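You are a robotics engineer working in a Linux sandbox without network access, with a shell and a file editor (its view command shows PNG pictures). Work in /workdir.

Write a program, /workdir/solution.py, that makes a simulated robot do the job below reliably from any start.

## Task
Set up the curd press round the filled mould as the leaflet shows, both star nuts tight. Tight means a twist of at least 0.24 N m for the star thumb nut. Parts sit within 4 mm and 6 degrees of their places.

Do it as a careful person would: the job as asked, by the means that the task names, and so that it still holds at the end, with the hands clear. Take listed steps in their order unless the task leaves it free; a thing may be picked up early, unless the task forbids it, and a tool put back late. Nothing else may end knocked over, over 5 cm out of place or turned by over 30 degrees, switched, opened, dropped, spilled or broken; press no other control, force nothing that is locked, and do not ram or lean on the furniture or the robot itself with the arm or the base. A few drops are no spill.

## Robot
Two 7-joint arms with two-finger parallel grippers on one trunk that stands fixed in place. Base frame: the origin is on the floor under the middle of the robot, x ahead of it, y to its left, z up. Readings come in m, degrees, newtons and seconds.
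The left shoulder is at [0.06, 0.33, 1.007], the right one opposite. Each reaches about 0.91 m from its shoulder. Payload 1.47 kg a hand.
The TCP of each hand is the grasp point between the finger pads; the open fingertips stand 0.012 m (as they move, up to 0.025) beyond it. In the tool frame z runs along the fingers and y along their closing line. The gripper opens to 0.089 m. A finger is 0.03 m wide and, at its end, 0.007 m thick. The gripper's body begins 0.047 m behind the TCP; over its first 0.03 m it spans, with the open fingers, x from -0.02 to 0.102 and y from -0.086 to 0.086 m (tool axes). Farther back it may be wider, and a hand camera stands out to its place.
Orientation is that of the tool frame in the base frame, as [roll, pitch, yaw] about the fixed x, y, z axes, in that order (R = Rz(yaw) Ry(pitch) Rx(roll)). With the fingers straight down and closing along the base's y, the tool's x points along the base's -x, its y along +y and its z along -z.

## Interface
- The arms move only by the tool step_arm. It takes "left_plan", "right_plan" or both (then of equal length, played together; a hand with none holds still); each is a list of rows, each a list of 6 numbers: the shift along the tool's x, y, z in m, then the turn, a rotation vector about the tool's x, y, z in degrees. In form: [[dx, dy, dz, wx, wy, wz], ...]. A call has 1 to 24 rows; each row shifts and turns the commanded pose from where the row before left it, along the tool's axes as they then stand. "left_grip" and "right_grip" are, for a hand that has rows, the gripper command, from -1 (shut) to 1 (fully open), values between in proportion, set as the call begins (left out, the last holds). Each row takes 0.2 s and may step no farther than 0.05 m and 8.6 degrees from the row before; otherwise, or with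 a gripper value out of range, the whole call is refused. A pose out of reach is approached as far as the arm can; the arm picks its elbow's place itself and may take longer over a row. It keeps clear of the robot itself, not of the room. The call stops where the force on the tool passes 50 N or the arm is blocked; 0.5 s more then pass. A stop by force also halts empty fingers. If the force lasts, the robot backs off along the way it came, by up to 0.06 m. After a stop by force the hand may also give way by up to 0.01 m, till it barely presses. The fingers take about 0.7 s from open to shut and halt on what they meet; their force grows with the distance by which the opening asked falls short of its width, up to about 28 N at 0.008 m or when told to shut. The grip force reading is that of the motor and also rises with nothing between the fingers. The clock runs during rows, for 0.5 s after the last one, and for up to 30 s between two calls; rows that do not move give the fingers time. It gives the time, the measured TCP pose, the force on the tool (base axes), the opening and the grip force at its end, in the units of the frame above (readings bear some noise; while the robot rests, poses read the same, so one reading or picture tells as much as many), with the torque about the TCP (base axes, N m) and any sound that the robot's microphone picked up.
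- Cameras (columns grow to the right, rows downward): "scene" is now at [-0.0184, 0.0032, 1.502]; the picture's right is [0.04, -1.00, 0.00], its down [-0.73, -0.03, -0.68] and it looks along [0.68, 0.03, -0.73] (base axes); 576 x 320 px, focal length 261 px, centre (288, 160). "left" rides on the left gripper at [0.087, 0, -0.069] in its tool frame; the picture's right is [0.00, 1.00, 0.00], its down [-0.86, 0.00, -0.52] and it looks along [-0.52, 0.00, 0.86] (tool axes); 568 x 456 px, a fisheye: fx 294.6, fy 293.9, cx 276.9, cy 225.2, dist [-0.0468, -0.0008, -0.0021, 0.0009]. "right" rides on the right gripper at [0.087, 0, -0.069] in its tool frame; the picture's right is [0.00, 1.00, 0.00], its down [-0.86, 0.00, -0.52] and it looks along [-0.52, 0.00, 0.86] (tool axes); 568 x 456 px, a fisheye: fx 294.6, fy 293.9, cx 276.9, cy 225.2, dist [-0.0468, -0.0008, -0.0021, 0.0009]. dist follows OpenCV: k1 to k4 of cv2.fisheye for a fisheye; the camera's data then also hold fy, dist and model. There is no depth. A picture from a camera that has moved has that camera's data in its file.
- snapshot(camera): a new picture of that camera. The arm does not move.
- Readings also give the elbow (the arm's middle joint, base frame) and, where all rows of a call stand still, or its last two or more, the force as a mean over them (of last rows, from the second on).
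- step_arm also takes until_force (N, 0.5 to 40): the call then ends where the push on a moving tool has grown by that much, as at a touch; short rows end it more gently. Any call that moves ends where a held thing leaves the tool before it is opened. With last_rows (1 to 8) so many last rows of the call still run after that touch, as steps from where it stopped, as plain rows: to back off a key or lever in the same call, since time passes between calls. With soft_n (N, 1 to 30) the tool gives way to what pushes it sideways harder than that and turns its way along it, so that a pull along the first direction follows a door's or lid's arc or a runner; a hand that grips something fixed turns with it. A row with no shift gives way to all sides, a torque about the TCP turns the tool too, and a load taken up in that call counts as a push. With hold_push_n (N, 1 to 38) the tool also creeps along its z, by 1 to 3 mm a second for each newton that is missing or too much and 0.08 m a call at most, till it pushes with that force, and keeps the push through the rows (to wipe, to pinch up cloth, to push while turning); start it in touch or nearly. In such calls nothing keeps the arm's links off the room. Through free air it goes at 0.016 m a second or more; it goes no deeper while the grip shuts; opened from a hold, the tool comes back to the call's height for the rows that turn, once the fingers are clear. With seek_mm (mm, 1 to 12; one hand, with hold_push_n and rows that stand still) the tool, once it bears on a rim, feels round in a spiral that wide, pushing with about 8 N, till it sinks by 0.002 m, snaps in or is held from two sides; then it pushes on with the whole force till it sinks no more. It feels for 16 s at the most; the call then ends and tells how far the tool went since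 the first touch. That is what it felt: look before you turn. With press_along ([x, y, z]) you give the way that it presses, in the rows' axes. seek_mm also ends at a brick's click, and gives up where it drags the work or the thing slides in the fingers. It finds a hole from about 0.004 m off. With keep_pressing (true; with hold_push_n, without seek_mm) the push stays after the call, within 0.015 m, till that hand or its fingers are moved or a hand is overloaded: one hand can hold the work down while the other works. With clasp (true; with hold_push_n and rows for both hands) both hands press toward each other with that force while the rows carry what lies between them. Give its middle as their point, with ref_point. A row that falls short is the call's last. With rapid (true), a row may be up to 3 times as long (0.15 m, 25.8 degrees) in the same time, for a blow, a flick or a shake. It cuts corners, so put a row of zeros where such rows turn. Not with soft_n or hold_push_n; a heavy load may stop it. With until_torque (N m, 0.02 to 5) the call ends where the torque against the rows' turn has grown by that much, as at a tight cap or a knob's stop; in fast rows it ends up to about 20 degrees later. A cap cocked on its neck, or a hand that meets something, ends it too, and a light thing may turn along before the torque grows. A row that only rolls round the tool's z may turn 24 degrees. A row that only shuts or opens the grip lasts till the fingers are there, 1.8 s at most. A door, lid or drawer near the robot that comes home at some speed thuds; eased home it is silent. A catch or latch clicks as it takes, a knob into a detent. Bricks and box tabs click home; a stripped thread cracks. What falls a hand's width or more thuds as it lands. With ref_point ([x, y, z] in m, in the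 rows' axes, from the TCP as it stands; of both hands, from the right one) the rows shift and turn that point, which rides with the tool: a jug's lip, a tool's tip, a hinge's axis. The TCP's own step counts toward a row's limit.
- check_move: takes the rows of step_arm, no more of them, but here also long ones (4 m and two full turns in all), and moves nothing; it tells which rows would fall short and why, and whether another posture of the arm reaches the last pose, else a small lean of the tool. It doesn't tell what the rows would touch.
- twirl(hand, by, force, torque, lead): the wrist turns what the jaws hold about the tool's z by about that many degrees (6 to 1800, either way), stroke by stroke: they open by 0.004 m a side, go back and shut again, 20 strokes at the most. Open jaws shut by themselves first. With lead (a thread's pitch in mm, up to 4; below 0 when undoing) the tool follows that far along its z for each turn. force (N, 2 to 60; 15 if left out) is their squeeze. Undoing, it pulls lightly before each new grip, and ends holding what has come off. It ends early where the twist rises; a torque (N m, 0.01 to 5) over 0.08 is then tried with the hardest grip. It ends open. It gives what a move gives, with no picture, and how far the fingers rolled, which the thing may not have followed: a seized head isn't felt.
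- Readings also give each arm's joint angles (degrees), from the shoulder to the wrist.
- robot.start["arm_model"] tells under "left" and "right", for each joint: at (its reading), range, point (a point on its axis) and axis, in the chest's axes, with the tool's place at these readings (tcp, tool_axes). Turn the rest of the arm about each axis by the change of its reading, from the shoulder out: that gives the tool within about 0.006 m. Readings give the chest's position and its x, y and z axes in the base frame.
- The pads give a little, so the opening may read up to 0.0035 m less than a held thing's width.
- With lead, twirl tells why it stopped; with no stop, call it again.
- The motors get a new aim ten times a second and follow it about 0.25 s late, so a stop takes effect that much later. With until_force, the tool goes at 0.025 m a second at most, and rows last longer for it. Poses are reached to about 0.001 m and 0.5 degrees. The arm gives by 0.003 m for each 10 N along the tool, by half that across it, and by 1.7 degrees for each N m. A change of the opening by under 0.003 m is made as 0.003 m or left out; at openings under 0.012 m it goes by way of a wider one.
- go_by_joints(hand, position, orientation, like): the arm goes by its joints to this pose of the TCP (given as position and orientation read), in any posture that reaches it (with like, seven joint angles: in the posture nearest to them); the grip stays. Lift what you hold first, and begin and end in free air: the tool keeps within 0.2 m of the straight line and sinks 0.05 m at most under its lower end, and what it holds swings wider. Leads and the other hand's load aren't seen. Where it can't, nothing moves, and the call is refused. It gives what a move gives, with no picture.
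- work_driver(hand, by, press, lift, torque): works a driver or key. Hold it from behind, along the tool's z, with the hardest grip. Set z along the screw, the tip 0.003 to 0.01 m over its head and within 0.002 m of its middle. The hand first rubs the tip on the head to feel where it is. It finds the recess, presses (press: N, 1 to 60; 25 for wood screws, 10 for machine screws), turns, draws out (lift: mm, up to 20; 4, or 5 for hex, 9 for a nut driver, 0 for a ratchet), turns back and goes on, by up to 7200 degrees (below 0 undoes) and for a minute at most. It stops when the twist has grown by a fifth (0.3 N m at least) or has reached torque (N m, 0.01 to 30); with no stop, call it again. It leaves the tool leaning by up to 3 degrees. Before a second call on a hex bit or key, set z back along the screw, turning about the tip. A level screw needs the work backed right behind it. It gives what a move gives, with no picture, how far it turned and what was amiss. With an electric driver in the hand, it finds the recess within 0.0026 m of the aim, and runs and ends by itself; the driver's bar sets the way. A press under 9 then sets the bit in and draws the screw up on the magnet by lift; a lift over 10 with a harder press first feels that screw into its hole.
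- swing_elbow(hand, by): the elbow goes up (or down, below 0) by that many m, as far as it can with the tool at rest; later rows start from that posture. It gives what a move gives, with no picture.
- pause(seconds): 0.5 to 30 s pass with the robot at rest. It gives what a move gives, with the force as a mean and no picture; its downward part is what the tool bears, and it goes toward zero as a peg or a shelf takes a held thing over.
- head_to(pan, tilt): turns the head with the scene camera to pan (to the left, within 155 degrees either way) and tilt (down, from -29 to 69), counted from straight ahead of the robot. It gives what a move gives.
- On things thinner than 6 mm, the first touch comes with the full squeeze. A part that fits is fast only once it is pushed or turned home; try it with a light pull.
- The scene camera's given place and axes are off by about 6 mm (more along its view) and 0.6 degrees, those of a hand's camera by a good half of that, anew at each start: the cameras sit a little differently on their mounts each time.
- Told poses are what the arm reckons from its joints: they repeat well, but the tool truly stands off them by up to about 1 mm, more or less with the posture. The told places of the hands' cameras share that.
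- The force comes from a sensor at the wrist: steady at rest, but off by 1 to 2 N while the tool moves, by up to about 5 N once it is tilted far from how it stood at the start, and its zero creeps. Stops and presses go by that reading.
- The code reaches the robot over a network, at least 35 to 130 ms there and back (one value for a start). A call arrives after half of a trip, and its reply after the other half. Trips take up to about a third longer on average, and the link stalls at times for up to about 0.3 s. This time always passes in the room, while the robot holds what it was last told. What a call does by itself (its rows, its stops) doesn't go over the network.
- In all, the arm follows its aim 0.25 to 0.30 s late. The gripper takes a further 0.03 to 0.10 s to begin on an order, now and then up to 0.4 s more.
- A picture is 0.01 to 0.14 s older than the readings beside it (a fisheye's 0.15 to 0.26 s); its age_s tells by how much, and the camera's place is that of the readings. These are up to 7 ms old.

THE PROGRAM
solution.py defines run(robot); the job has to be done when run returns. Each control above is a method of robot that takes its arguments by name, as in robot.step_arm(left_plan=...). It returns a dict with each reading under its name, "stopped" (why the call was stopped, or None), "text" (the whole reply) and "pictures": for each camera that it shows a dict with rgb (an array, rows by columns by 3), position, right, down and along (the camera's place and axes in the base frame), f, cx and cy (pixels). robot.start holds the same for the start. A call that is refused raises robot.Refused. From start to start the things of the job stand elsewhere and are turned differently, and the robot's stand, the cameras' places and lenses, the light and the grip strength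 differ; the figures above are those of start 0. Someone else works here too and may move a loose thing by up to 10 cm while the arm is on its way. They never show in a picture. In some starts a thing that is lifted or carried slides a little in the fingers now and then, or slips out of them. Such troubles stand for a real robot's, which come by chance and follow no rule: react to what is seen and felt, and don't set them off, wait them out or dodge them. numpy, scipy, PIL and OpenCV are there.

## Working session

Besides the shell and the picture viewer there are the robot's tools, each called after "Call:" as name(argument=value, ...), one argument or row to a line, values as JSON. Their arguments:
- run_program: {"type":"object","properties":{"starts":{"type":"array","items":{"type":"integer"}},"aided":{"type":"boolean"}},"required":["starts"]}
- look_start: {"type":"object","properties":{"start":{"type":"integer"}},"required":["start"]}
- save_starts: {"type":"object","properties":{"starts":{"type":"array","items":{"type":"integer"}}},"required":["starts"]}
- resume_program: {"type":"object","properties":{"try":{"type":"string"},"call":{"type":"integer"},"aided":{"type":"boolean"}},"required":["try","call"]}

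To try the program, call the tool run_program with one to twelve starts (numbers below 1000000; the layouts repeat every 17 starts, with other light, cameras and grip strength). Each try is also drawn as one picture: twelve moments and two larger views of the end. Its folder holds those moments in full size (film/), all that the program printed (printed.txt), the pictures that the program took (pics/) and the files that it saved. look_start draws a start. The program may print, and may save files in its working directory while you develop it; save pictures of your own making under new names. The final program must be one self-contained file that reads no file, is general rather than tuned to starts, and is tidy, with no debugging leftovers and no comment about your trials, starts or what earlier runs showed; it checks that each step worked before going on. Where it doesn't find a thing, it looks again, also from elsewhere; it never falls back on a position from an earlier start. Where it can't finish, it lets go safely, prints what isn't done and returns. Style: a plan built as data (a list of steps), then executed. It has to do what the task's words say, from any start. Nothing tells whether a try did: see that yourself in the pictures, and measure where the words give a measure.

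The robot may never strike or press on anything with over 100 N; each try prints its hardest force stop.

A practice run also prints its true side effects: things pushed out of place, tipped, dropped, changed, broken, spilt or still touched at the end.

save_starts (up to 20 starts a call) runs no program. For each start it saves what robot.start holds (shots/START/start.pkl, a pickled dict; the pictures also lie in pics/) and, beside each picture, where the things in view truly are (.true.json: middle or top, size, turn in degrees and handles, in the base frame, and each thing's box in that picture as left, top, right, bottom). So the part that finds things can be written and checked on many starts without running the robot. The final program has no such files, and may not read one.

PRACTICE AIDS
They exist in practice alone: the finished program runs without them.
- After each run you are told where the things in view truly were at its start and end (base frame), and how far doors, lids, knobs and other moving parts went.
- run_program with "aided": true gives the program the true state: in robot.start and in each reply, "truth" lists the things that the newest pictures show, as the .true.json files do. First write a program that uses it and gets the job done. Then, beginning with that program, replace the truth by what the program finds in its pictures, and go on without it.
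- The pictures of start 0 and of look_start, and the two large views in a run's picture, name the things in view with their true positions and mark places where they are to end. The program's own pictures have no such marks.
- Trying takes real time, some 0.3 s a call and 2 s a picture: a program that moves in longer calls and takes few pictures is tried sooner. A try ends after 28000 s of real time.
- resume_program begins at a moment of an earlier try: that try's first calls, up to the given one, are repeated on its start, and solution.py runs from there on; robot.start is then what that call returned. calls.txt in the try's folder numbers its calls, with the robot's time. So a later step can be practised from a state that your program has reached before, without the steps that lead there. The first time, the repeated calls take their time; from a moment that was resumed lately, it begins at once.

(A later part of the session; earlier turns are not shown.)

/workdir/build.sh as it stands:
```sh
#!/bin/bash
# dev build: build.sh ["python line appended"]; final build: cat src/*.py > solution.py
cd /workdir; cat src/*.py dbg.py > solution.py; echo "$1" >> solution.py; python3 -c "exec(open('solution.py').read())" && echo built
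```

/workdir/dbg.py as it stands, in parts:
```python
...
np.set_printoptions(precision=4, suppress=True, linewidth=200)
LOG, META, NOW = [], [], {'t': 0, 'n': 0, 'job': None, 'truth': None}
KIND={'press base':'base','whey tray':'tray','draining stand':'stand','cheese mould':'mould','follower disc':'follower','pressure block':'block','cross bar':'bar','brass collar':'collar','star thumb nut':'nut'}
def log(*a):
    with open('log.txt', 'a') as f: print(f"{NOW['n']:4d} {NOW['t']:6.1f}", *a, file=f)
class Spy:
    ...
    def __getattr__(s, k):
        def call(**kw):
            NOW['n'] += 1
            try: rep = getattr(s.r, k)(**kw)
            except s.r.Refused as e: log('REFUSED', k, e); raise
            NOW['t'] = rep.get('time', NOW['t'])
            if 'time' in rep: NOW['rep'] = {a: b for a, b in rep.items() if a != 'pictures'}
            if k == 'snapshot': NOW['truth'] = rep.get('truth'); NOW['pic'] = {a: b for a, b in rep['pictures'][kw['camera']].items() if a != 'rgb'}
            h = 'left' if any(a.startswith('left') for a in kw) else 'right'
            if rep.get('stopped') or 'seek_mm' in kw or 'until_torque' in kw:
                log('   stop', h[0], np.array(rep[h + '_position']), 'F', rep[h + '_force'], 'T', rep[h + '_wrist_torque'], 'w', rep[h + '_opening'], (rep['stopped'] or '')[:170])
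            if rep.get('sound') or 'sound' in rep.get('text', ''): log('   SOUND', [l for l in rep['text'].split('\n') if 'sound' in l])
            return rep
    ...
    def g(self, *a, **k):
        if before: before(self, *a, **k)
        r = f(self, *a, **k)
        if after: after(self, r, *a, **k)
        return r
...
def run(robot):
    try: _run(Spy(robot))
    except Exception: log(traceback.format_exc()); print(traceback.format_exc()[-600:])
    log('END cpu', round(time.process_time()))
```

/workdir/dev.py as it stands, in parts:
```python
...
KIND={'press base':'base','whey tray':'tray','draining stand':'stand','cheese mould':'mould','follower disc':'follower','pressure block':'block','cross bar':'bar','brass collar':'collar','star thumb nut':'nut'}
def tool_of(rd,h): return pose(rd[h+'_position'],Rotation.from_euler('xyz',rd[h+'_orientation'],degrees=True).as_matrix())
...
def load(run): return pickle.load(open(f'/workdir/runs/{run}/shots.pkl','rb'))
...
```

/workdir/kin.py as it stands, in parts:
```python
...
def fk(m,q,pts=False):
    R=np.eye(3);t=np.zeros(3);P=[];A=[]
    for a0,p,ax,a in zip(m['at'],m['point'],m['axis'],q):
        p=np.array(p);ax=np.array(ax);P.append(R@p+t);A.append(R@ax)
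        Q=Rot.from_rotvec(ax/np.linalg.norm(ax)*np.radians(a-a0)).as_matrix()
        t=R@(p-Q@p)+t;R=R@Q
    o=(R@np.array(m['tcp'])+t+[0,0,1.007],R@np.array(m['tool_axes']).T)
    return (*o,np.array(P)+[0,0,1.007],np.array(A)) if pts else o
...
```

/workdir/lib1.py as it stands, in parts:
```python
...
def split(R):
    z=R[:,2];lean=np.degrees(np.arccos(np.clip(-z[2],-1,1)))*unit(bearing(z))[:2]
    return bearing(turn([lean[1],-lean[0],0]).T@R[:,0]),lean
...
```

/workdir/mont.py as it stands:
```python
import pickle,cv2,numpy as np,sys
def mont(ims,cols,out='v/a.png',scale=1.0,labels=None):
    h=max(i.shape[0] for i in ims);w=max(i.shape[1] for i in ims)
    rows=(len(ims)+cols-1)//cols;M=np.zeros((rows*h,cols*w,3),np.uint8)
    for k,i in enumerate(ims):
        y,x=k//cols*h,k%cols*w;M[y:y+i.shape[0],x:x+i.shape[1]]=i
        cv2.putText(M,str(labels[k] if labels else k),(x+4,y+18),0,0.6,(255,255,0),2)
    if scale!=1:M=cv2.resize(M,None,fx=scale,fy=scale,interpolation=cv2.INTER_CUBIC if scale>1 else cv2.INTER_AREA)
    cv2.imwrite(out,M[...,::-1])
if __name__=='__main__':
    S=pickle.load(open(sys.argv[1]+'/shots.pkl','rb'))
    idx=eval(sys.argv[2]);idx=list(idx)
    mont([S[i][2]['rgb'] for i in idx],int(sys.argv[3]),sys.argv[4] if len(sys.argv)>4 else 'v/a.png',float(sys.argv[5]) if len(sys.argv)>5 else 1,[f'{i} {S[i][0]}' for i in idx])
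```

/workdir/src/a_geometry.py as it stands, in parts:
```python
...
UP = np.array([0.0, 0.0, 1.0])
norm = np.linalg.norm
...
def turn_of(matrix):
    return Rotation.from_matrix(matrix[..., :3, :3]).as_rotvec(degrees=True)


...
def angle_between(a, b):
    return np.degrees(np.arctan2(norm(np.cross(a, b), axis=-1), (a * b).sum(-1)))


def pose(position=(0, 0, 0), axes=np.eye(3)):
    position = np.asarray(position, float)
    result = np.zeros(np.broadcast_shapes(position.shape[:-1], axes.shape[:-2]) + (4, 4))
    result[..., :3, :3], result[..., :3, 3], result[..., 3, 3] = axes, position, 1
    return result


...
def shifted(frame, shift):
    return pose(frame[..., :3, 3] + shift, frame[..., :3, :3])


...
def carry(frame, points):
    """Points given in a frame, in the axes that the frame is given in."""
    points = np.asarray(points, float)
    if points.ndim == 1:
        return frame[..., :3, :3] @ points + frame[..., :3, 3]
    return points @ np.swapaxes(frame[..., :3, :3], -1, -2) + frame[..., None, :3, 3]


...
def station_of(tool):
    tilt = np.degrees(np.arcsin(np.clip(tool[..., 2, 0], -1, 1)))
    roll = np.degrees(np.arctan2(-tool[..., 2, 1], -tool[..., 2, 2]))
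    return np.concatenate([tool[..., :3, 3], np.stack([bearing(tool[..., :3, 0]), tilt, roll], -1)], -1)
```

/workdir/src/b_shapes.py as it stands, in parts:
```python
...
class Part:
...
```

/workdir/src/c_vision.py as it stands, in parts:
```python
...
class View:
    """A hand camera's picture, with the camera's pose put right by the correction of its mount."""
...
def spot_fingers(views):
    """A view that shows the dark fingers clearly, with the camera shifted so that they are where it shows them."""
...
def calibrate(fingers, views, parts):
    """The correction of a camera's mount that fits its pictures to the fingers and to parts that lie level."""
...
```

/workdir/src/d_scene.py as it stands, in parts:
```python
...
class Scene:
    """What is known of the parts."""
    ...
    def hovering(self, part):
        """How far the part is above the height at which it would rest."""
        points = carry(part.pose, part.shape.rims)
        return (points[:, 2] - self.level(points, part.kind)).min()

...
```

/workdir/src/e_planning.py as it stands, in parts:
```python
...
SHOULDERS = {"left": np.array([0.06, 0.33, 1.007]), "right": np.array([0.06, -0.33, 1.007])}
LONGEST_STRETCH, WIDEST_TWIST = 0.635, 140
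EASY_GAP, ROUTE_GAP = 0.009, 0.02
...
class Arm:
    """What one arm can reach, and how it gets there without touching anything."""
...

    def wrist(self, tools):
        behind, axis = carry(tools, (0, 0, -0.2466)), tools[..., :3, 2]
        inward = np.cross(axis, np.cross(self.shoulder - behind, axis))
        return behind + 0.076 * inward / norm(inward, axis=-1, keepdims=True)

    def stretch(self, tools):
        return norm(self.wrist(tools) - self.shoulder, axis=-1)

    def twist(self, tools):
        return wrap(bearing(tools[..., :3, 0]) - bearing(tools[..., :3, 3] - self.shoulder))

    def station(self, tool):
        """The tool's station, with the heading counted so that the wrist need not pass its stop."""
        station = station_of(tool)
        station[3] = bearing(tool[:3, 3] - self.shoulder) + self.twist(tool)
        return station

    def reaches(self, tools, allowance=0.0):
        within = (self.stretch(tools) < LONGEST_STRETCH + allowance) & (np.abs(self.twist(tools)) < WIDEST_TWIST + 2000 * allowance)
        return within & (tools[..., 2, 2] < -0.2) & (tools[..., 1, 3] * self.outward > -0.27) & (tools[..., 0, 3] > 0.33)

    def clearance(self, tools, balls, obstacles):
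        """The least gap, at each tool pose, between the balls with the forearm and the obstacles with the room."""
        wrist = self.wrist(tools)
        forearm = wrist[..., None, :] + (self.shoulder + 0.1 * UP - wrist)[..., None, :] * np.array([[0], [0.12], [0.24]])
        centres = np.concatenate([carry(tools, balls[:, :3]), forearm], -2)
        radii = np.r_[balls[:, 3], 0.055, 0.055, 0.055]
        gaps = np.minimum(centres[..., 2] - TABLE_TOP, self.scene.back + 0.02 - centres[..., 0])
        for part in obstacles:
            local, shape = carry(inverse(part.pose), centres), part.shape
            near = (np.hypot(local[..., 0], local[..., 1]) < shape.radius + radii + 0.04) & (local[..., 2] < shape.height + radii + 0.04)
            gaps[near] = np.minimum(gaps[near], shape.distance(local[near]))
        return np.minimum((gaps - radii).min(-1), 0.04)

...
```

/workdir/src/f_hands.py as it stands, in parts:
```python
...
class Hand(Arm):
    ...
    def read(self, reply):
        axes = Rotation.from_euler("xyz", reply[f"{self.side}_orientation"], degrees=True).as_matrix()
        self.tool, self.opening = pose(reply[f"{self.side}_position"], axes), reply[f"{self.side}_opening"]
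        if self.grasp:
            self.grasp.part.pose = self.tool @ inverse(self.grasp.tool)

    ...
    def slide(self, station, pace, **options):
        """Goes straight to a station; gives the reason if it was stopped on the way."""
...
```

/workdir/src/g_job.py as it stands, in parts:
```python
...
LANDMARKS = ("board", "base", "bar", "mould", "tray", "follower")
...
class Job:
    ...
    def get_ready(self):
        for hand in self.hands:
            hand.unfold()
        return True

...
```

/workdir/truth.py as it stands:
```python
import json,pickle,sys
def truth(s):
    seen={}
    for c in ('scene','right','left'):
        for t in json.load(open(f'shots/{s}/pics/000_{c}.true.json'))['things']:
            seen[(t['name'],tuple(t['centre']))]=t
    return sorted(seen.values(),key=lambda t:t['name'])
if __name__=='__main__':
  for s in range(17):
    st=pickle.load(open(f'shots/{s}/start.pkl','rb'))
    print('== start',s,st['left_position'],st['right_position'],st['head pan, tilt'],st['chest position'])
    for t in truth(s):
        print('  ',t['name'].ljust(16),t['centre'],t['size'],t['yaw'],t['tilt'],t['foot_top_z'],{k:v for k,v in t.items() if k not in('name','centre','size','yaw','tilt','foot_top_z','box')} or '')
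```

```bash
cd /workdir && cut -c1-170 runs/018_start7/log.txt | grep -v "press True" | awk 'NR>2' | head -78 | sed 's/stopped in row/row/; s/the force on the tool changed by as much.*/force/'; python3 - <<'E'
import pickle,numpy as np
from dev import *
M=pickle.load(open('runs/018_start9/meta.pkl','rb'))
for m in M:
    if 236<m['n']<270: print(m['n'],m['side'],station_of(m['tool']).round(3))
E
sed -n 249,256p runs/018_start9/calls.txt
```

```text
  31   42.4 == 2 put the tray between the base's pins
  46   75.4  examined 3 tray [0.6047 0.2243 0.769 ] t0@0 y89.9 [true-est [0.3 0.7 0. ] t0 y-90.0] like 0.68
  46   75.4  take right [ 0.546  0.223  0.794 89.904 20.    -0.   ] -> [ 0.642 -0.007  0.822 58.271 20.    -0.   ] fall 0
  59  102.0   held tray [0.6013 0.2268 0.8137] t10@99 y90.1 [true-est [ 1.7 -0.8 -1.7] t1 y-90.0] w 0.0033 d [-1.6 -1.3 -0.4] [-1.5 -9.7 -0.7] m 0.66
  64  109.0   held tray [ 0.6931 -0.0372  0.8246] t1@114 y58.2 [true-est [ 0.9 -0.8 -1.6] t10 y-121.0] w 0.0033 d [-0.4  0.4  0.8] [-1.  -0.4 -0.3] m 0.69
  67  113.9    stop r [ 0.6412 -0.0129  0.8337] F [0.1, 0.3, 0.2] T [-0.16, -0.03, 0.02] w 0.0033 row 12 (right hand): force
  68  115.2    stop r [ 0.6412 -0.0123  0.8313] F [-0.2, 0.7, 0.1] T [-0.12, -0.03, 0.0] w 0.0033 row 4 (right hand): force
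  69  120.3    stop r [ 0.6424 -0.0116  0.8248] F [0.0, 1.6, 1.0] T [-0.21, -0.08, -0.03] w 0.0033 row 3 (right hand): it sank and bears again, or is held from
  69  120.3   release tray [ 0.693  -0.036   0.7969] t1@82 y58.9 [true-est [ 1.  -2.  26.1] t10 y-121.0] rel [ 1.  -0.6 28.3]
  80  134.4  review tray [ 0.6929 -0.0372  0.7965] t0@0 y58.6 [true-est [ 0.1 -1.8  0.5] t0 y-121.0] rel [-0.5 -1.3 28. ]
  80  134.4 == 3 put the draining stand in the tray
  95  157.8  examined 3 stand [0.802  0.3807 0.7723] t15@87 [true-est [ 1.   0.3 -1.3] t12] like 0.72
  95  157.8  take left [ 0.762  0.411  0.792 58.559  7.175 -7.328] -> [ 0.692  0.01   0.83  -1.675 20.    -0.   ] fall 0
 110  186.6   held stand [0.8007 0.3855 0.8123] t12@81 [true-est [ 0.3  0.5 -0.3] t11] w 0.007 d [ 2.4 -1.5  4.6] [2.  2.2 0.7] m 0.75
 116  196.3   held stand [ 0.6922 -0.0363  0.8322] t8@-174 [true-est [-0.2 -0.7 -1.2] t2] w 0.0067 d [ 1.9 -0.9  0.6] [1.5 8.2 0.4] m 0.59
 119  201.8    stop l [0.6967 0.0089 0.8379] F [0.0, -0.1, 0.0] T [0.04, -0.06, 0.03] w 0.0067 row 12 (left hand): force
 120  202.9    stop l [0.6971 0.0086 0.8379] F [-0.6, -0.1, 0.6] T [-0.02, -0.1, -0.01] w 0.0067 row 3 (left hand): force
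 121  220.1    stop l [0.7022 0.0063 0.8392] F [-0.4, 1.8, 4.3] T [-0.1, -0.15, 0.03] w 0.0056 
 124  222.5   held stand [ 0.6953 -0.0415  0.8331] t4@177 [true-est [-2.3 -0.5 -4.1] t12] w 0.0052 d [-1.1  0.5 -2.2] [-0.   3.9 -0. ] m 0.50
 129  226.4   held stand [ 0.6931 -0.0377  0.8324] t4@4 [true-est [-2.1 -0.3 -4.4] t15] w 0.0052 d [-1.3  0.2 -0. ] [-0.5 -4.3 -0.1] m 0.49
 134  233.1    stop l [0.7004 0.0093 0.8406] F [0.0, -0.4, 0.1] T [0.02, -0.01, 0.0] w 0.0052 row 10 (left hand): force
 135  234.2    stop l [0.7011 0.0095 0.8406] F [-0.2, -0.6, 1.1] T [-0.03, -0.11, 0.01] w 0.0052 row 3 (left hand): force
 136  251.4    stop l [0.7034 0.0053 0.8397] F [1.4, -0.1, 2.9] T [-0.02, -0.17, 0.07] w 0.0048 
 139  254.0   held stand [ 0.6951 -0.0419  0.8326] t2@11 [true-est [-2.1 -1.1 -5.6] t11] w 0.0048 d [-0.6  0.4 -2.6] [-0.4 -2.6 -0.1] m 0.51
 144  258.2   held stand [ 0.6931 -0.0362  0.8319] t5@167 [true-est [-1.1 -1.8 -5.9] t8] w 0.0048 d [ 0.8 -1.  -0.1] [-0.5  4.7 -0.1] m 0.55
 146  261.8    stop l [0.7012 0.0086 0.8433] F [0.0, -0.1, -0.3] T [0.02, -0.01, 0.0] w 0.0048 row 8 (left hand): force
 147  263.0    stop l [0.7016 0.0085 0.8428] F [-0.4, 0.1, 0.0] T [0.0, -0.05, -0.01] w 0.0048 row 3 (left hand): force
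 148  280.2    stop l [0.6992 0.0035 0.8417] F [1.0, 0.4, 3.2] T [-0.1, -0.16, 0.04] w 0.0048 
 149  281.4 TROUBLE the stand would not go home
 153  289.7    stop l [0.607  0.1781 0.8112] F [0.3, -0.1, -0.6] T [0.05, 0.03, 0.01] w 0.0048 row 14 (left hand): force
 153  289.7   release stand [0.6001 0.1326 0.787 ] t0@-27 [true-est [  91.9 -170.6   39. ] t8] rel [ 95.7 167.3  17. ]
 168  308.6  examined 3 stand [0.5963 0.1321 0.772 ] t0@0 [true-est [ 0.7 -0.1  0. ] t0] like 0.76
 168  308.6  take left [ 0.596  0.179  0.797 -0.    10.    -0.   ] -> [  0.702   0.009   0.827 -11.456  10.     -0.   ] fall 0
 180  331.0   held stand [0.5988 0.1333 0.8148] t1@67 [true-est [1.2 0.7 2.2] t0] w 0.0078 d [ 1.4 -1.   2.7] [-0.9 -0.4 -0.2] m 0.74
 185  338.0   held stand [ 0.6938 -0.0367  0.832 ] t0@-152 [true-est [ 0.2 -0.3  3. ] t0] w 0.0078 d [ 0.  -0.4  0.6] [0.1 0.2 0. ] m 0.76
 186  341.6   release stand [ 0.6944 -0.036   0.8007] t0@-178 [true-est [-0.4 -1.  34.3] t0] rel [ 0.8 -1.1 30.8]
 196  353.4  review stand [ 0.6949 -0.0382  0.8019] t0@0 [true-est [0.1 0.2 2.1] t0] rel [ 0.  -2.5 32. ]
 196  353.4 == 4 put the mould in the stand
 209  366.9  examined 3 mould [0.7499 0.1979 0.7935] t0@0 [true-est [ 0.1  0.1 -0.5] t0] like 0.73
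 209  366.9  take left [ 0.752  0.197  0.818 -9.978 20.    -0.   ] -> [  0.696  -0.039   0.856 -31.635  20.     -0.   ] fall 0
 219  381.2   held mould [0.7496 0.1989 0.8381] t0@112 [true-est [ 0.4 -0.9 -0.1] t0] w 0.0847 d [-0.3  0.2  1. ] [-0.2  0.1 -0.1] m 0.86
 224  387.5   held mould [ 0.6951 -0.0374  0.8619] t0@57 [true-est [-0.1 -0.6  0.1] t0] w 0.0847 d [-0.2 -0.3  0.3] [0.1 0.2 0. ] m 0.86
 227  392.9    stop l [ 0.6975 -0.0385  0.859 ] F [-0.3, 0.1, -1.1] T [-0.04, -0.03, 0.01] w 0.0847 row 14 (left hand): the force on the tool changed by as muc
 227  392.9   release mould [ 0.6952 -0.037   0.833 ] t0@106 [true-est [-0.2 -1.  29. ] t0] rel [ 0.6 -2.5 41.3]
 237  403.3  review mould [ 0.6949 -0.0375  0.8312] t0@0 [true-est [ 0.1 -0.5  1.8] t0] rel [ 0.5 -2.2 39.5]
 237  403.3 == 5 put the follower on the curd
 252  422.4  examined 3 follower [ 0.7507 -0.3115  0.778 ] t0@0 [true-est [ 0.3 -0.5  0. ] t0] like 0.85
 252  422.4  take right [ 0.75  -0.311  0.801 -0.003 10.    -0.   ] -> [ 0.694 -0.038  0.882 28.389 10.    -0.   ] fall 0
 254  428.0 TROUBLE the right hand was stopped: the arm fell short
 266  439.0  examined 3 follower [ 0.7505 -0.3113  0.778 ] t0@0 [true-est [ 0.5 -0.7  0. ] t0] like 0.84
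 266  439.0  take right [ 0.75  -0.311  0.801 -0.001 10.    -0.   ] -> [ 0.694 -0.038  0.882 28.389 10.    -0.   ] fall 0
 268  444.8 TROUBLE the right hand was stopped: the arm fell short
 280  455.7  examined 3 follower [ 0.7505 -0.3115  0.778 ] t0@0 [true-est [ 0.5 -0.5  0. ] t0] like 0.83
 280  455.7  take right [ 0.75  -0.312  0.801 -0.001 10.    -0.   ] -> [ 0.694 -0.038  0.882 28.389 10.    -0.   ] fall 0
 282  461.6 TROUBLE the right hand was stopped: the arm fell short
 294  472.8  examined 3 follower [ 0.7506 -0.3116  0.778 ] t0@0 [true-est [ 0.4 -0.4  0. ] t0] like 0.82
 294  472.8  take right [ 0.75  -0.312  0.801 -0.007 10.    -0.   ] -> [ 0.694 -0.038  0.882 28.389 10.    -0.   ] fall 0
 296  478.5 TROUBLE the right hand was stopped: the arm fell short
 308  490.4  examined 3 follower [ 0.7506 -0.3114  0.778 ] t0@0 [true-est [ 0.4 -0.6  0. ] t0] like 0.83
 308  490.4  take right [ 0.75  -0.311  0.801 -0.008 10.    -0.   ] -> [ 0.694 -0.038  0.882 28.389 10.    -0.   ] fall 0
 310  496.0 TROUBLE the right hand was stopped: the arm fell short
 322  507.8  examined 3 follower [ 0.7506 -0.3115  0.778 ] t0@0 [true-est [ 0.4 -0.5  0. ] t0] like 0.82
 322  507.8  take right [ 0.75  -0.312  0.801 -0.002 10.    -0.   ] -> [ 0.694 -0.038  0.882 28.389 10.    -0.   ] fall 0
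 335  528.0   held follower [ 0.7511 -0.3117  0.8207] t2@-11 [true-est [ 0.9 -0.3  2.3] t0] w 0.0211 d [-1.7 -0.4  2.3] [ 0.2 -1.8  0. ] m 0.79
 340  534.9   held follower [ 0.6957 -0.0373  0.8924] t0@-178 [true-est [ 1.3 -0.7  1.6] t2] w 0.0211 d [-0.3 -0.7  0.3] [0.  0.4 0. ] m 0.72
 344  537.8   held follower [ 0.6938 -0.0358  0.8921] t0@155 [true-est [ 1.2 -1.2  1.9] t1] w 0.0211 d [ 0.2 -0.2  0.2] [-0.2  0.1 -0. ] m 0.71
 345  541.8    stop r [ 0.6938 -0.0377  0.8855] F [-0.2, -0.1, 0.3] T [0.02, 0.01, -0.02] w 0.0211 row 15 (right hand): the force on the tool changed by as muc
 345  541.8   release follower [ 0.6936 -0.0365  0.8595] t0@92 [true-est [ 1.4 -0.5 34.5] t1] rel [-0.1 -1.8 83.8]
 356  553.9  review follower [ 0.694  -0.0373  0.8587] t0@0 [true-est [1.  0.3 2.3] t0] rel [-0.4 -1.8 83. ]
 356  553.9 == 6 put the block over the follower's knob
 371  569.1  examined 3 block [ 0.7405 -0.4069  0.782 ] t0@0 [true-est [ 0.5 -0.1  0. ] t0] like 0.86
 371  569.1  take right [ 0.74  -0.407  0.803  0.    10.    -0.   ] -> [ 0.693 -0.037  0.893 28.365 10.    -0.   ] fall 0
 384  587.5   held block [ 0.7399 -0.4068  0.8243] t1@-13 [true-est [ 1.1 -0.2  1.7] t0] w 0.0414 d [-2.4 -0.5  2.8] [ 0.2 -0.5  0. ] m 0.65
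 389  594.7   held block [ 0.6939 -0.0361  0.9098] t1@-140 [true-est [ 1.1 -0.9  1.2] t1] w 0.0414 d [ 0.3 -0.6 -0.4] [-0.1  0.2 -0. ] m 0.81
 392  600.7    stop r [ 0.6954 -0.0367  0.8966] F [-0.3, 0.1, 0.0] T [0.0, -0.06, -0.01] w 0.0414 row 16 (right hand): force
 392  600.7   release block [ 0.694  -0.0363  0.8732] t0@62 [true-est [ 1.  -0.7 37.8] t1] rel [ 0.2 -2.  93. ]
 403  613.0  review block [ 0.6945 -0.0363  0.8731] t0@0 [true-est [ 0.5 -0.7  1.9] t0] rel [ 0.6 -1.8 93. ]
 403  613.0 == 7 put the cross bar over the rods
242 right [ 0.689 -0.401  0.855 -6.5   25.1    0.2  ]
246 right [ 0.645 -0.423  0.81  13.6   70.    -0.1  ]
251 right [  0.675  -0.358   0.83  -46.     55.1    -0.3  ]
257 right [ 0.689 -0.402  0.856 -6.6   24.9    0.1  ]
261 right [ 0.645 -0.423  0.811 13.8   69.9   -0.2  ]
266 right [  0.675  -0.357   0.83  -46.4    54.8    -0.   ]
249 369.8 s step_arm
250 370.8 s pause
251 370.9 s snapshot
252 375.6 s step_arm
253 378.8 s step_arm
254 380.2 s step_arm
255 381.4 s step_arm
256 382.4 s pause
```

```bash
cd /workdir && python3 - <<'E'
p='dbg.py';s=open(p).read()
s=s.replace("            if k == 'snapshot':","            CALLS.append((NOW['n'], k, kw, {a: b for a, b in rep.items() if a not in ('pictures', 'truth')}))\n            if k == 'snapshot':")
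s=s.replace("LOG, META, NOW","CALLS, META, NOW")
s=s.replace("    log('END cpu'","    pickle.dump(CALLS, open('calls.pkl', 'wb'))\n    log('END cpu'")
s=s.replace("[:170])","[:170].replace('stopped in ', '').replace('the force on the tool changed by as much as was asked', 'force').split(';')[0])")
open(p,'w').write(s)
E
cat > t.py <<'E'
def _run(robot):
    j=Job(robot);j.get_ready();h=j.hands[1]
    for st in [(0.689,-0.401,0.955,-6.5,25,0),(0.645,-0.423,0.91,13.6,70,0),(0.675,-0.358,0.93,-46,55,0),(0.72,-0.405,0.946,-10,10,0),(0.6,-0.3,0.95,0,10,0),(0.6,-0.3,0.95,0,70,0),(0.6,-0.3,0.95,60,70,0),(0.6,-0.3,0.95,0,70,0),(0.6,-0.3,0.95,0,10,0)]:
        for k in (3,2,1):
            a=h.station(h.aim);g=a+(np.array(st)-a)/k;s=h.slide(g,0.04);r=NOW['rep']
            print(NOW['t'],g.round(2),(station_of(h.tool)-g).round(3),np.round(r['right_joint angles']),np.round(r['right_elbow'],2),round(h.stretch(h.tool),3),s or '')
E
./build.sh "$(cat t.py)"
```

```text
built
```

Call:
run_program(
  starts=[9],
  aided=true,
)

```text
start 9: the program ran to its end; ended at 51 s after 31 calls; force stops 0; side effects: none; picture: runs/019_start9/film.png
truly, at the start (base frame, m): press base middle [0.67, -0.081, 0.854], turned -14.0 degrees; whey tray middle [0.575, 0.183, 0.769], turned -1.0 degrees; draining stand middle [0.728, 0.21, 0.772], turned 5.0 degrees; cheese mould middle [0.75, 0.098, 0.793], turned -90.0 degrees; follower disc middle [0.72, -0.405, 0.778], turned -90.0 degrees; pressure block middle [0.67, -0.554, 0.771], turned 172.0 degrees; cross bar middle [0.665, -0.328, 0.782], turned 0.0 degrees; brass collar middle [0.61, -0.247, 0.768], turned -105.0 degrees; brass collar middle [0.55, -0.392, 0.768], turned 2.0 degrees; star thumb nut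 middle [0.597, -0.456, 0.77], turned 117.0 degrees; star thumb nut middle [0.744, -0.481, 0.77], turned -152.0 degrees
truly, at the end (base frame, m): press base middle [0.67, -0.081, 0.854], turned -14.0 degrees; whey tray middle [0.575, 0.183, 0.769], turned -1.0 degrees; draining stand middle [0.728, 0.21, 0.772], turned 5.0 degrees; cheese mould middle [0.75, 0.098, 0.793], turned -90.0 degrees; follower disc middle [0.72, -0.405, 0.778], turned -90.0 degrees; pressure block middle [0.67, -0.554, 0.771], turned 172.0 degrees; cross bar middle [0.665, -0.328, 0.782], turned 0.0 degrees; brass collar middle [0.61, -0.247, 0.768], turned -105.0 degrees; brass collar middle [0.55, -0.392, 0.768], turned 2.0 degrees; star thumb nut middle [0.597, -0.456, 0.77], turned 117.0 degrees; star thumb nut middle [0.744, -0.481, 0.77], turned -152.0 degrees; dairy board middle [0.7, -0.12, 0.761], turned -90.0 degrees; curd press leaflet middle [0.975, -0.12, 0.883], turned -90.0 degrees
1.12] 0.495 
30.7 [  0.72  -0.4    0.95 -10.    10.     0.  ] [ -0.015   0.015  -0.005 -11.     13.8     0.2  ] [ -14.   68.   72.   30.  103.  -80. -144.] [ 0.34 -0.35  1.1 ] 0.5 the arm fell short
31.9 [  0.67  -0.36   0.94 -14.    19.2    0.13] [-0.     0.     0.    -0.3    0.2   -0.033] [ -26.   65.   79.   55.  104.  -82. -137.] [ 0.32 -0.4   1.12] 0.481 
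32.9 [ 0.64 -0.33  0.95 -7.   14.6   0.07] [-0.001 -0.001  0.001 -0.5    0.    -0.367] [ -29.   63.   82.   64.  108.  -84. -138.] [ 0.32 -0.41  1.13] 0.468 
33.8 [ 0.6  -0.3   0.95  0.   10.    0.  ] [ 0.   0.   0.  -0.4 -0.1 -0.1] [ -30.   60.   82.   70.  114.  -85. -141.] [ 0.31 -0.41  1.15] 0.458 
35.9 [ 0.6  -0.3   0.95 -0.   30.   -0.  ] [ 0.001  0.001  0.     0.     0.    -0.3  ] [ -49.   47.   87.  104.  105.  -60. -121.] [ 0.24 -0.46  1.2 ] 0.372 
37.1 [ 0.6  -0.3   0.95 -0.   50.   -0.  ] [ 0.001  0.002  0.    -0.1   -0.3   -0.1  ] [-62.  34.  90. 134.  71. -44. -78.] [ 0.18 -0.45  1.25] 0.308 
38.5 [ 0.6  -0.3   0.95  0.   70.    0.  ] [ 0.     0.001  0.     0.2   -0.2   -0.2  ] [-58.  49.  79. 147.  27. -68. -54.] [ 0.22 -0.49  1.19] 0.287 
39.8 [ 0.6  -0.3   0.95 20.   70.   -0.  ] [ 0.001  0.001  0.    -0.7   -0.2    0.4  ] [-79.  53.  84. 151.   8. -42. -60.] [ 0.16 -0.55  1.18] 0.288 
41.2 [ 0.6  -0.3   0.95 40.   70.   -0.  ] [ 0.     0.001  0.    -0.2   -0.4   -0.1  ] [-91.  64.  85. 145.  -6. -10. -67.] [ 0.11 -0.6   1.13] 0.317 
42.4 [ 0.6  -0.3   0.95 60.   70.    0.  ] [ 0.001  0.001  0.    -0.5    0.1   -0.   ] [-92.  74.  86. 131. -11.  21. -76.] [ 0.1  -0.61  1.08] 0.381 
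43.7 [ 0.6  -0.3   0.95 40.   70.   -0.  ] [ 0.     0.001 -0.    -0.2   -0.2   -0.1  ] [-91.  64.  85. 145.  -8. -10. -66.] [ 0.11 -0.6   1.13] 0.317 
44.9 [ 0.6  -0.3   0.95 20.   70.    0.  ] [ 0.001  0.001 -0.     0.1   -0.2   -0.4  ] [-79.  52.  83. 151.   6. -42. -59.] [ 0.16 -0.55  1.18] 0.288 
46.1 [ 0.6  -0.3   0.95  0.   70.    0.  ] [ 0.     0.002  0.     0.6   -0.1   -0.8  ] [-58.  47.  78. 147.  26. -68. -53.] [ 0.22 -0.49  1.2 ] 0.287 
47.5 [ 0.6  -0.3   0.95 -0.   50.   -0.  ] [ 0.001  0.001  0.001  0.1    0.    -0.4  ] [-63.  27.  87. 135.  70. -38. -73.] [ 0.17 -0.43  1.27] 0.307 
49.5 [ 0.6  -0.3   0.95 -0.   30.   -0.  ] [ 0.001  0.001 -0.    -0.4   -0.2   -0.2  ] [ -47.   41.   81.  103.  112.  -55. -124.] [ 0.23 -0.44  1.22] 0.373 
50.8 [ 0.6  -0.3   0.95  0.   10.    0.  ] [ 0.     0.001 -0.    -0.1   -0.2   -0.2  ] [ -29.   57.   76.   70.  120.  -82. -143.] [ 0.3  -0.41  1.16] 0.458
```

```bash
cd /workdir && head -13 runs/019_start9/printed.txt; python3 - <<'E'
from kin import *
np.set_printoptions(precision=4,suppress=True,linewidth=170)
st=pickle.load(open('shots/9/start.pkl','rb'));m=st['arm_model']['right'];print(m['range'])
p,R,P,A=fk(m,np.zeros(7),True);print(p,R.round(2).tolist());print(np.hstack([P,A]).round(4))
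E
```

```text
13.5 [ 0.48 -0.48  1.04 -2.1   8.4  -0.07] [-0.     0.    -0.     0.1   -0.2   -0.033] [-28. -12.   7. 119.   4.  65. -21.] [ 0.05 -0.32  1.3 ] 0.435 
15.0 [ 0.59 -0.44  1.   -4.3  16.7  -0.03] [ 0.     0.    -0.    -0.    -0.1   -0.067] [-24.   0.  12. 116.   3.  47. -10.] [ 0.11 -0.34  1.3 ] 0.446 
17.0 [ 0.69 -0.4   0.96 -6.5  25.    0.  ] [-0.001 -0.001  0.     0.1   -0.2   -0.1  ] [-18.  17.  12. 108.  -6.  32.   4.] [ 0.19 -0.36  1.27] 0.481 
18.4 [ 0.67 -0.41  0.94  0.2  40.   -0.  ] [-0.001 -0.001  0.    -0.1    0.    -0.1  ] [-30.  13.  23. 125.   8.   3. -17.] [ 0.17 -0.37  1.28] 0.41 
20.4 [ 0.66 -0.42  0.92  6.9  55.   -0.  ] [ 0.     0.001 -0.001 -0.2   -0.     0.2  ] [-69.  30.  62. 135.   7. -22. -37.] [ 0.16 -0.47  1.25] 0.365 
21.7 [ 0.64 -0.42  0.91 13.6  70.    0.  ] [-0.     0.001 -0.     0.    -0.3   -0.2  ] [-80.  55.  66. 139. -15. -35. -48.] [ 0.15 -0.57  1.16] 0.345 
23.1 [ 0.66 -0.4   0.92 -6.27 65.   -0.  ] [-0.001  0.001 -0.001 -0.433  0.2    0.3  ] [-56.  41.  60. 137.  21. -53. -44.] [ 0.22 -0.48  1.21] 0.347 
24.5 [  0.66  -0.38   0.92 -26.13  60.    -0.  ] [-0.    -0.    -0.001 -0.167  0.    -0.1  ] [-33.  41.  55. 120.  58. -63. -53.] [ 0.26 -0.41  1.21] 0.366 
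26.7 [  0.68  -0.36   0.93 -46.    55.     0.  ] [ 0.     0.001  0.     0.    -0.3    0.2  ] [-15.  51.  51.  90.  79. -76. -63.] [ 0.31 -0.36  1.16] 0.422 
28.1 [  0.69  -0.37   0.94 -34.    40.    -0.  ] [-0.001 -0.     0.     0.2   -0.2   -0.1  ] [-25.  50.  60.  82.  94. -66. -93.] [ 0.3  -0.39  1.17] 0.442 
29.8 [  0.7   -0.39   0.94 -22.    25.    -0.  ] [-0.001  0.     0.    -0.2   -0.    -0.   ] [ -19.   64.   68.   42.  106.  -76. -137.] [ 0.33 -0.37  1.12] 0.495 
30.7 [  0.72  -0.4    0.95 -10.    10.     0.  ] [ -0.015   0.015  -0.005 -11.     13.8     0.2  ] [ -14.   68.   72.   30.  103.  -80. -144.] [ 0.34 -0.35  1.1 ] 0.5 the arm fell short
31.9 [  0.67  -0.36   0.94 -14.    19.2    0.13] [-0.     0.     0.    -0.3    0.2   -0.033] [ -26.   65.   79.   55.  104.  -82. -137.] [ 0.32 -0.4   1.12] 0.481 
[[-175.0, 175.0], [-116.0, 118.0], [-175.0, 175.0], [-3.0, 181.0], [-175.0, 175.0], [-95.0, 178.0], [-175.0, 175.0]]
[-0.0411 -0.33    1.8893] [[-1.0, -0.0, -0.0], [0.0, -1.0, -0.0], [-0.0, -0.0, 1.0]]
[[ 0.06   -0.33    1.007   0.      0.      1.    ]
 [ 0.06   -0.33    1.007   0.0001  1.      0.    ]
 [ 0.06   -0.33    1.3     0.      0.      1.    ]
 [ 0.1125 -0.33    1.3    -0.      1.      0.    ]
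 [ 0.035  -0.33    1.6426 -0.0001 -0.0001  1.    ]
 [ 0.035  -0.33    1.6426  0.0001  1.      0.0001]
 [-0.0411 -0.33    1.7395 -0.0001 -0.      1.    ]]
```

```bash
cd /workdir && python3 - <<'E'
p='src/e_planning.py';s=open(p).read()
a=s.index("    def wrist(self");b=s.index("    def twist(self")
s=s[:a]+'''    def limb(self, tools):
        """The wrist's place and the forearm's direction at each tool pose, with the elbow up."""
        behind, axis = carry(tools, (0, 0, -0.2466)), tools[..., :3, 2]
        forearm = behind - self.shoulder
        for _ in range(2):
            wrist = behind - 0.076 * across(forearm, axis)
            line, stretch = wrist - self.shoulder, norm(wrist - self.shoulder, axis=-1, keepdims=True)
            droop = 0.2225 + np.arccos(np.clip((stretch ** 2 + FOREARM ** 2 - UPPER_ARM ** 2) / (2 * stretch * FOREARM), -1, 1))
            forearm = np.cos(droop) * line / stretch + np.sin(droop) * across(-UP, line / stretch)
        return wrist, forearm

    def stretch(self, tools):
        return norm(self.limb(tools)[0] - self.shoulder, axis=-1)

    def wrist_angles(self, tools):
        """The sizes of the forearm's roll, the wrist's bend and the hand's roll."""
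        (wrist, forearm), axis = self.limb(tools), tools[..., :3, 2]
        return (angle_between(across(axis, forearm), across(self.shoulder - wrist, forearm)),
                angle_between(axis, forearm), angle_between(across(forearm, axis), tools[..., :3, 0]))

'''+s[b:]
s=s.replace('''        within = (self.stretch(tools) < LONGEST_STRETCH + allowance) & (np.abs(self.twist(tools)) < WIDEST_TWIST + 2000 * allowance)
        return within & (tools[..., 2, 2] < -0.2) & (tools[..., 1, 3] * self.outward > -0.27) & (tools[..., 0, 3] > 0.33)
''','''        """Which tool poses are in reach without the wrist folding over; the allowance widens the limits."""
        (forearm_roll, bend, hand_roll), give = self.wrist_angles(tools), 700 * allowance
        within = (self.stretch(tools) < LONGEST_STRETCH + allowance) & (forearm_roll < 100 + give) & (bend > LEAST_BEND - give)
        within &= np.maximum(np.abs(self.twist(tools)), hand_roll - 15) < WIDEST_TWIST + give
        return within & (tools[..., 2, 2] < -0.2) & (tools[..., 1, 3] * self.outward > -0.27 - allowance) & (tools[..., 0, 3] > 0.33)
''')
s=s.replace('''        wrist = self.wrist(tools)
        forearm = wrist[..., None, :] + (self.shoulder + 0.1 * UP - wrist)[..., None, :] * np.array([[0], [0.12], [0.24]])
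''','''        wrist, forearm = self.limb(tools)
        forearm = wrist[..., None, :] - forearm[..., None, :] * np.array([[0], [0.07], [0.14]])
''')
s=s.replace("LONGEST_STRETCH, WIDEST_TWIST = 0.635, 140","UPPER_ARM, FOREARM = 0.2977, 0.3513\nLONGEST_STRETCH, WIDEST_TWIST, LEAST_BEND = 0.635, 140, 17")
open(p,'w').write(s)
p='src/a_geometry.py';s=open(p).read()
s=s.replace('''def pose(position''','''def across(vector, axis):
    """The direction of the part of a vector that is square to a unit axis."""
    square = vector - axis * (vector * axis).sum(-1, keepdims=True)
    return square / (norm(square, axis=-1, keepdims=True) + 1e-12)


def pose(position''',1)
open(p,'w').write(s)
E
python3 - <<'E'
from dev import *
rows=[]
for r in ['009_start12','011_start12','014_start12','006_start7','006_start9','006_start12']:
    for tag,h,pic,rd in load(r)[::2]:
        a=Arm(h,None);T=tool_of(rd,h);q=rd[h+'_joint angles']
        rows.append((r[:3],h[0],station_of(T)[3:5].round(),round(a.twist(T)),np.round(q[2:]),np.round(a.wrist_angles(T)),round(a.stretch(T),3)))
for r in rows[::2]: print(*r)
E
```

```text
009 l [-90.   0.] -78 [ 10. 121.  -3.  45. -76.] [ 0. 45. 78.] 0.429
009 l [-97.   0.] -60 [ 19.  80. -14.  61. -52.] [ 0. 60. 60.] 0.571
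009 l [-7. 20.] 28 [ 14.  89. -28.  41.  48.] [16. 38. 41.] 0.542
009 r [-7.  0.] -33 [ 18.  86. -12.  61.  40.] [ 0. 60. 33.] 0.554
009 r [-7.  0.] -33 [ 20.  84. -12.  63.  40.] [ 0. 62. 33.] 0.557
009 r [83. -0.] 57 [ 29.  81. -17.  69. -48.] [ 0. 67. 57.] 0.567
011 r [-7.  0.] -32 [ 20.  82. -12.  66.  39.] [ 0. 65. 32.] 0.566
011 r [-7.  0.] -32 [ 21.  82. -12.  68.  39.] [ 0. 67. 32.] 0.565
011 r [83.  0.] 57 [ 29.  81. -17.  69. -47.] [ 0. 67. 57.] 0.567
011 r [-7.  0.] -24 [20. 92. -7. 70. 28.] [ 0. 69. 24.] 0.534
014 r [29. 55.] -4 [-42. 121. -40. -19.  48.] [20.  8. 22.] 0.523
014 r [ 0. 40.] 3 [-142.  146.   23.  -22.  -28.] [31.  4. 34.] 0.427
006 r [-0. -0.] 10 [ -4. 114.   2.  46. -11.] [ 0. 46. 10.] 0.457
006 r [110.   0.] 119 [107.  76. -97. 105. -86.] [  0.  59. 119.] 0.569
006 r [-158.   -0.] -142 [ 112.   97.  -90.  112. -176.] [  1.  57. 142.] 0.497
006 r [-151.    0.] -138 [ 113.  108.  -87.  114. -175.] [  0.  54. 138.] 0.452
```

```bash
cd /workdir && cat >> dev.py <<'E'

def meta(run):
    M=pickle.load(open(f'/workdir/runs/{run}/meta.pkl','rb'))
    for m in M: m['run']=run
    return M
def mview(m,mount=None):
    f=glob.glob(f"/workdir/runs/{m['run']}/pics/*{m['n']:03d}_{m['side']}.png");f=sorted(f,key=len)[0]
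    pic=dict(m['pic'],rgb=cv2.imread(f)[...,::-1].copy())
    v=View(pic,m['tool'],m['opening'],m['mount'] if mount is None else mount);v.board_shade=m['shade'];v.rgb=pic['rgb'];v.h=m['side'];v.m=m;return v
def mscene(m):
    sc=Scene();sc.parts=[Part(*p) for p in m['parts']];return sc
def tmid(m,p):
    T=[t for t in m['truth'] or [] if KIND.get(t['name'])==p.kind]
    return min(T,key=lambda t:norm(t['centre']-p.middle)) if T else None
E
cat > q.py <<'E'
from dev import *
for run in sys.argv[1:]:
    M=meta(run);sc=mscene(M[8])
    for h in('left','right'):
        S=[mview(m) for m in M[:8] if m['side']==h];m0=[m for m in M[8:] if m['side']==h][0]['mount']
        F=spot_fingers(S);mf=calibrate(F,S,[]);out=[f'fing {((mf-m0)[:3,3]*1e3).round(1)}']
        # groups of close views
        G=[list(g) for k,g in itertools.groupby([m for m in M[8:]],key=lambda m:(m['caller'],m['side'],m['n']//1000)) if k[0]=='close_views' and k[1]==h]
        for g in G[:9]:
            g=g[:3] if len(g) in(3,) else g[-3:] if len(g)==5 else g[:2]
            V=[mview(m,m0) for m in g];s=mscene(g[0])
            P=[p for p in s.parts if p.tilt<1 and p.kind in LANDMARKS+('stand','block') and not p.seated and abs(s.hovering(p))<0.003 and p.pose[2,3]<0.775]
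            for p in P: p.pose=shifted(p.pose,-UP*s.hovering(p)*(p.kind not in('bar','board')))
            F.camera=F.told@m0
            mc=calibrate(F,V,P);out.append(f'{len(V)}{((mc-m0)[:3,3]*1e3).round(1)}')
        print(run,h[0],(m0[:3,3]*1e3).round(1),turn_of(m0).round(2),*out)
E
export OMP_NUM_THREADS=1; (python3 q.py 018_start9 018_start7 > o1.txt 2>&1 & python3 q.py 018_start0 018_start12 > o2.txt 2>&1; wait); cat o1.txt o2.txt
```

```text
Traceback (most recent call last):
  File "/workdir/q.py", line 5, in <module>
    S=[mview(m) for m in M[:8] if m['side']==h];m0=[m for m in M[8:] if m['side']==h][0]['mount']
       ~~~~~^^^
  File "/workdir/dev.py", line 66, in mview
    f=glob.glob(f"/workdir/runs/{m['run']}/pics/*{m['n']:03d}_{m['side']}.png");f=sorted(f,key=len)[0]
                                                                                  ~~~~~~~~~~~~~~~~~^^^
IndexError: list index out of range
Traceback (most recent call last):
  File "/workdir/q.py", line 5, in <module>
    S=[mview(m) for m in M[:8] if m['side']==h];m0=[m for m in M[8:] if m['side']==h][0]['mount']
       ~~~~~^^^
  File "/workdir/dev.py", line 66, in mview
    f=glob.glob(f"/workdir/runs/{m['run']}/pics/*{m['n']:03d}_{m['side']}.png");f=sorted(f,key=len)[0]
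                                                                                  ~~~~~~~~~~~~~~~~~^^^
IndexError: list index out of range
```

```bash
cd /workdir && ls runs/018_start9/pics/*.png | xargs -n1 basename | tr '\n' ' '; python3 -c "
import pickle;print([m['n'] for m in pickle.load(open('runs/018_start9/meta.pkl','rb'))])"
```

```text
000_left.png 000_right.png 000_scene.png 010_left.png 014_left.png 017_left.png 021_left.png 027_right.png 031_right.png 034_right.png 038_right.png 044_left.png 050_left.png 056_left.png 062_left.png 071_left.png 085_left.png 091_left.png 098_left.png 106_left.png 110_left.png 117_left.png 123_left.png 134_left.png 140_left.png 152_left.png 158_left.png 164_left.png 168_left.png 172_left.png 177_left.png 187_left.png 191_left.png 201_left.png 207_left.png 220_left.png 225_left.png 231_left.png 236_left.png 240_left.png 246_right.png 254_right.png 257_right.png 269_right.png 274_right.png 280_right.png 285_right.png 290_right.png 296_right.png 301_right.png 306_right.png 312_right.png 317_right.png 322_right.png 328_right.png 333_right.png 338_right.png 344_right.png 349_right.png 354_right.png 360_right.png 365_right.png 370_right.png 376_right.png 380_right.png 386_right.png [8, 11, 14, 17, 22, 25, 28, 31, 36, 41, 46, 51, 58, 69, 74, 80, 86, 90, 96, 101, 110, 115, 126, 131, 136, 140, 144, 148, 157, 161, 169, 175, 186, 191, 196, 201, 205, 210, 217, 220, 231, 236, 242, 246, 251, 257, 261, 266, 272, 276, 281, 287, 291, 296, 302, 306, 311, 317, 321, 326, 332, 336, 341]
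```

```bash
cd /workdir && python3 - <<'E'
p='dev.py';s=open(p).read()
s=s.replace("    for m in M: m['run']=run\n","    F=sorted((f for f in glob.glob(f'/workdir/runs/{run}/pics/*.png') if '/000_' not in f),key=lambda f:int(f.split('/')[-1].split('_')[0]))\n    for m,f in zip(M,F[-len(M):]): m['file']=f\n")
s=s.replace("""    f=glob.glob(f"/workdir/runs/{m['run']}/pics/*{m['n']:03d}_{m['side']}.png");f=sorted(f,key=len)[0]\n""","    f=m['file']\n")
open(p,'w').write(s)
E
export OMP_NUM_THREADS=1; (python3 q.py 018_start9 018_start7 > o1.txt 2>&1 & python3 q.py 018_start0 018_start12 > o2.txt 2>&1; wait); cat o1.txt o2.txt
```

```text
018_start9 l [-0.   5.2  2.8] [-0.09  0.48  0.21] fing [1.2 0.2 0.1] 3[-0.   0.4 -0.2] 2[ 0.8  0.8 -0.2] 3[-0.2  1.  -0.3] 3[ 0.7  0.7 -0.1]
018_start9 r [-2.  -0.4  0.6] [ 0.06 -0.11 -0.03] fing [ 0.  -0.2  0.3] 2[-0.2  0.3  0.1]
018_start7 l [-2.7  2.5  0.1] [-0.01  0.33 -0.04] fing [ 1.1 -0.2  0.2] 3[ 1.2  0.3 -0.2] 3[0.4 0.  0.2] 3[0.9 0.2 0. ] 3[ 0.   0.7 -0.1] 2[ 1.2  0.3 -0.2]
018_start7 r [-5.5 -1.1 -2.3] [ 0.37 -0.05  0.23] fing [ 0.1 -0.6  0.7] 2[-0.3 -0.2  0.4] 2[-0.  -0.9  0.6] 3[-0.1 -0.9  0.7] 3[ 0.1 -0.7  0.5] 3[-0.1 -0.4  0.6] 3[ 0.  -0.3  0.5] 3[-0.  -0.4  0.6] 3[-0.  -0.3  0.5] 3[-0.  -0.3  0.6]
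018_start0 l [ 2.2 -0.4 -2.2] [0.28 0.07 0.21] fing [ 0.3 -0.5  0.4] 3[-0.1  0.3 -0.2] 3[ 0.5  0.3 -0.1] 2[ 0.   0.6 -0.2] 3[-1.1  0.3 -0.2] 3[ 0.1  0.3 -0.2] 2[ 0.   0.2 -0. ]
018_start0 r [0.3 0.6 7.1] [ 0.04 -0.15 -0.02] fing [-0.2 -0.1  0.1] 2[-0.2  0.5 -0.2] 3[ 0.6  0.1 -0. ] 2[ 0.5  0.3 -0.1]
018_start12 l [ 1.9  1.3 13. ] [0.43 0.66 0.17] fing [ 1.5 -0.6  0.4] 3[-0.2 -0.  -0. ] 3[-0.3 -0.2  0.1] 2[0.3 0.  0. ] 3[-0.1 -0.1  0.1] 3[-0.6  0.1 -0.2] 2[ 0.5 -0.3  0.1]
018_start12 r [3.8 1.2 0.8] [-0.14 -0.23 -0.28] fing [-0.3  0.2  0.1] 3[-0.2  0.1  0. ] 2[-0.3 -0.2  0.2]
```

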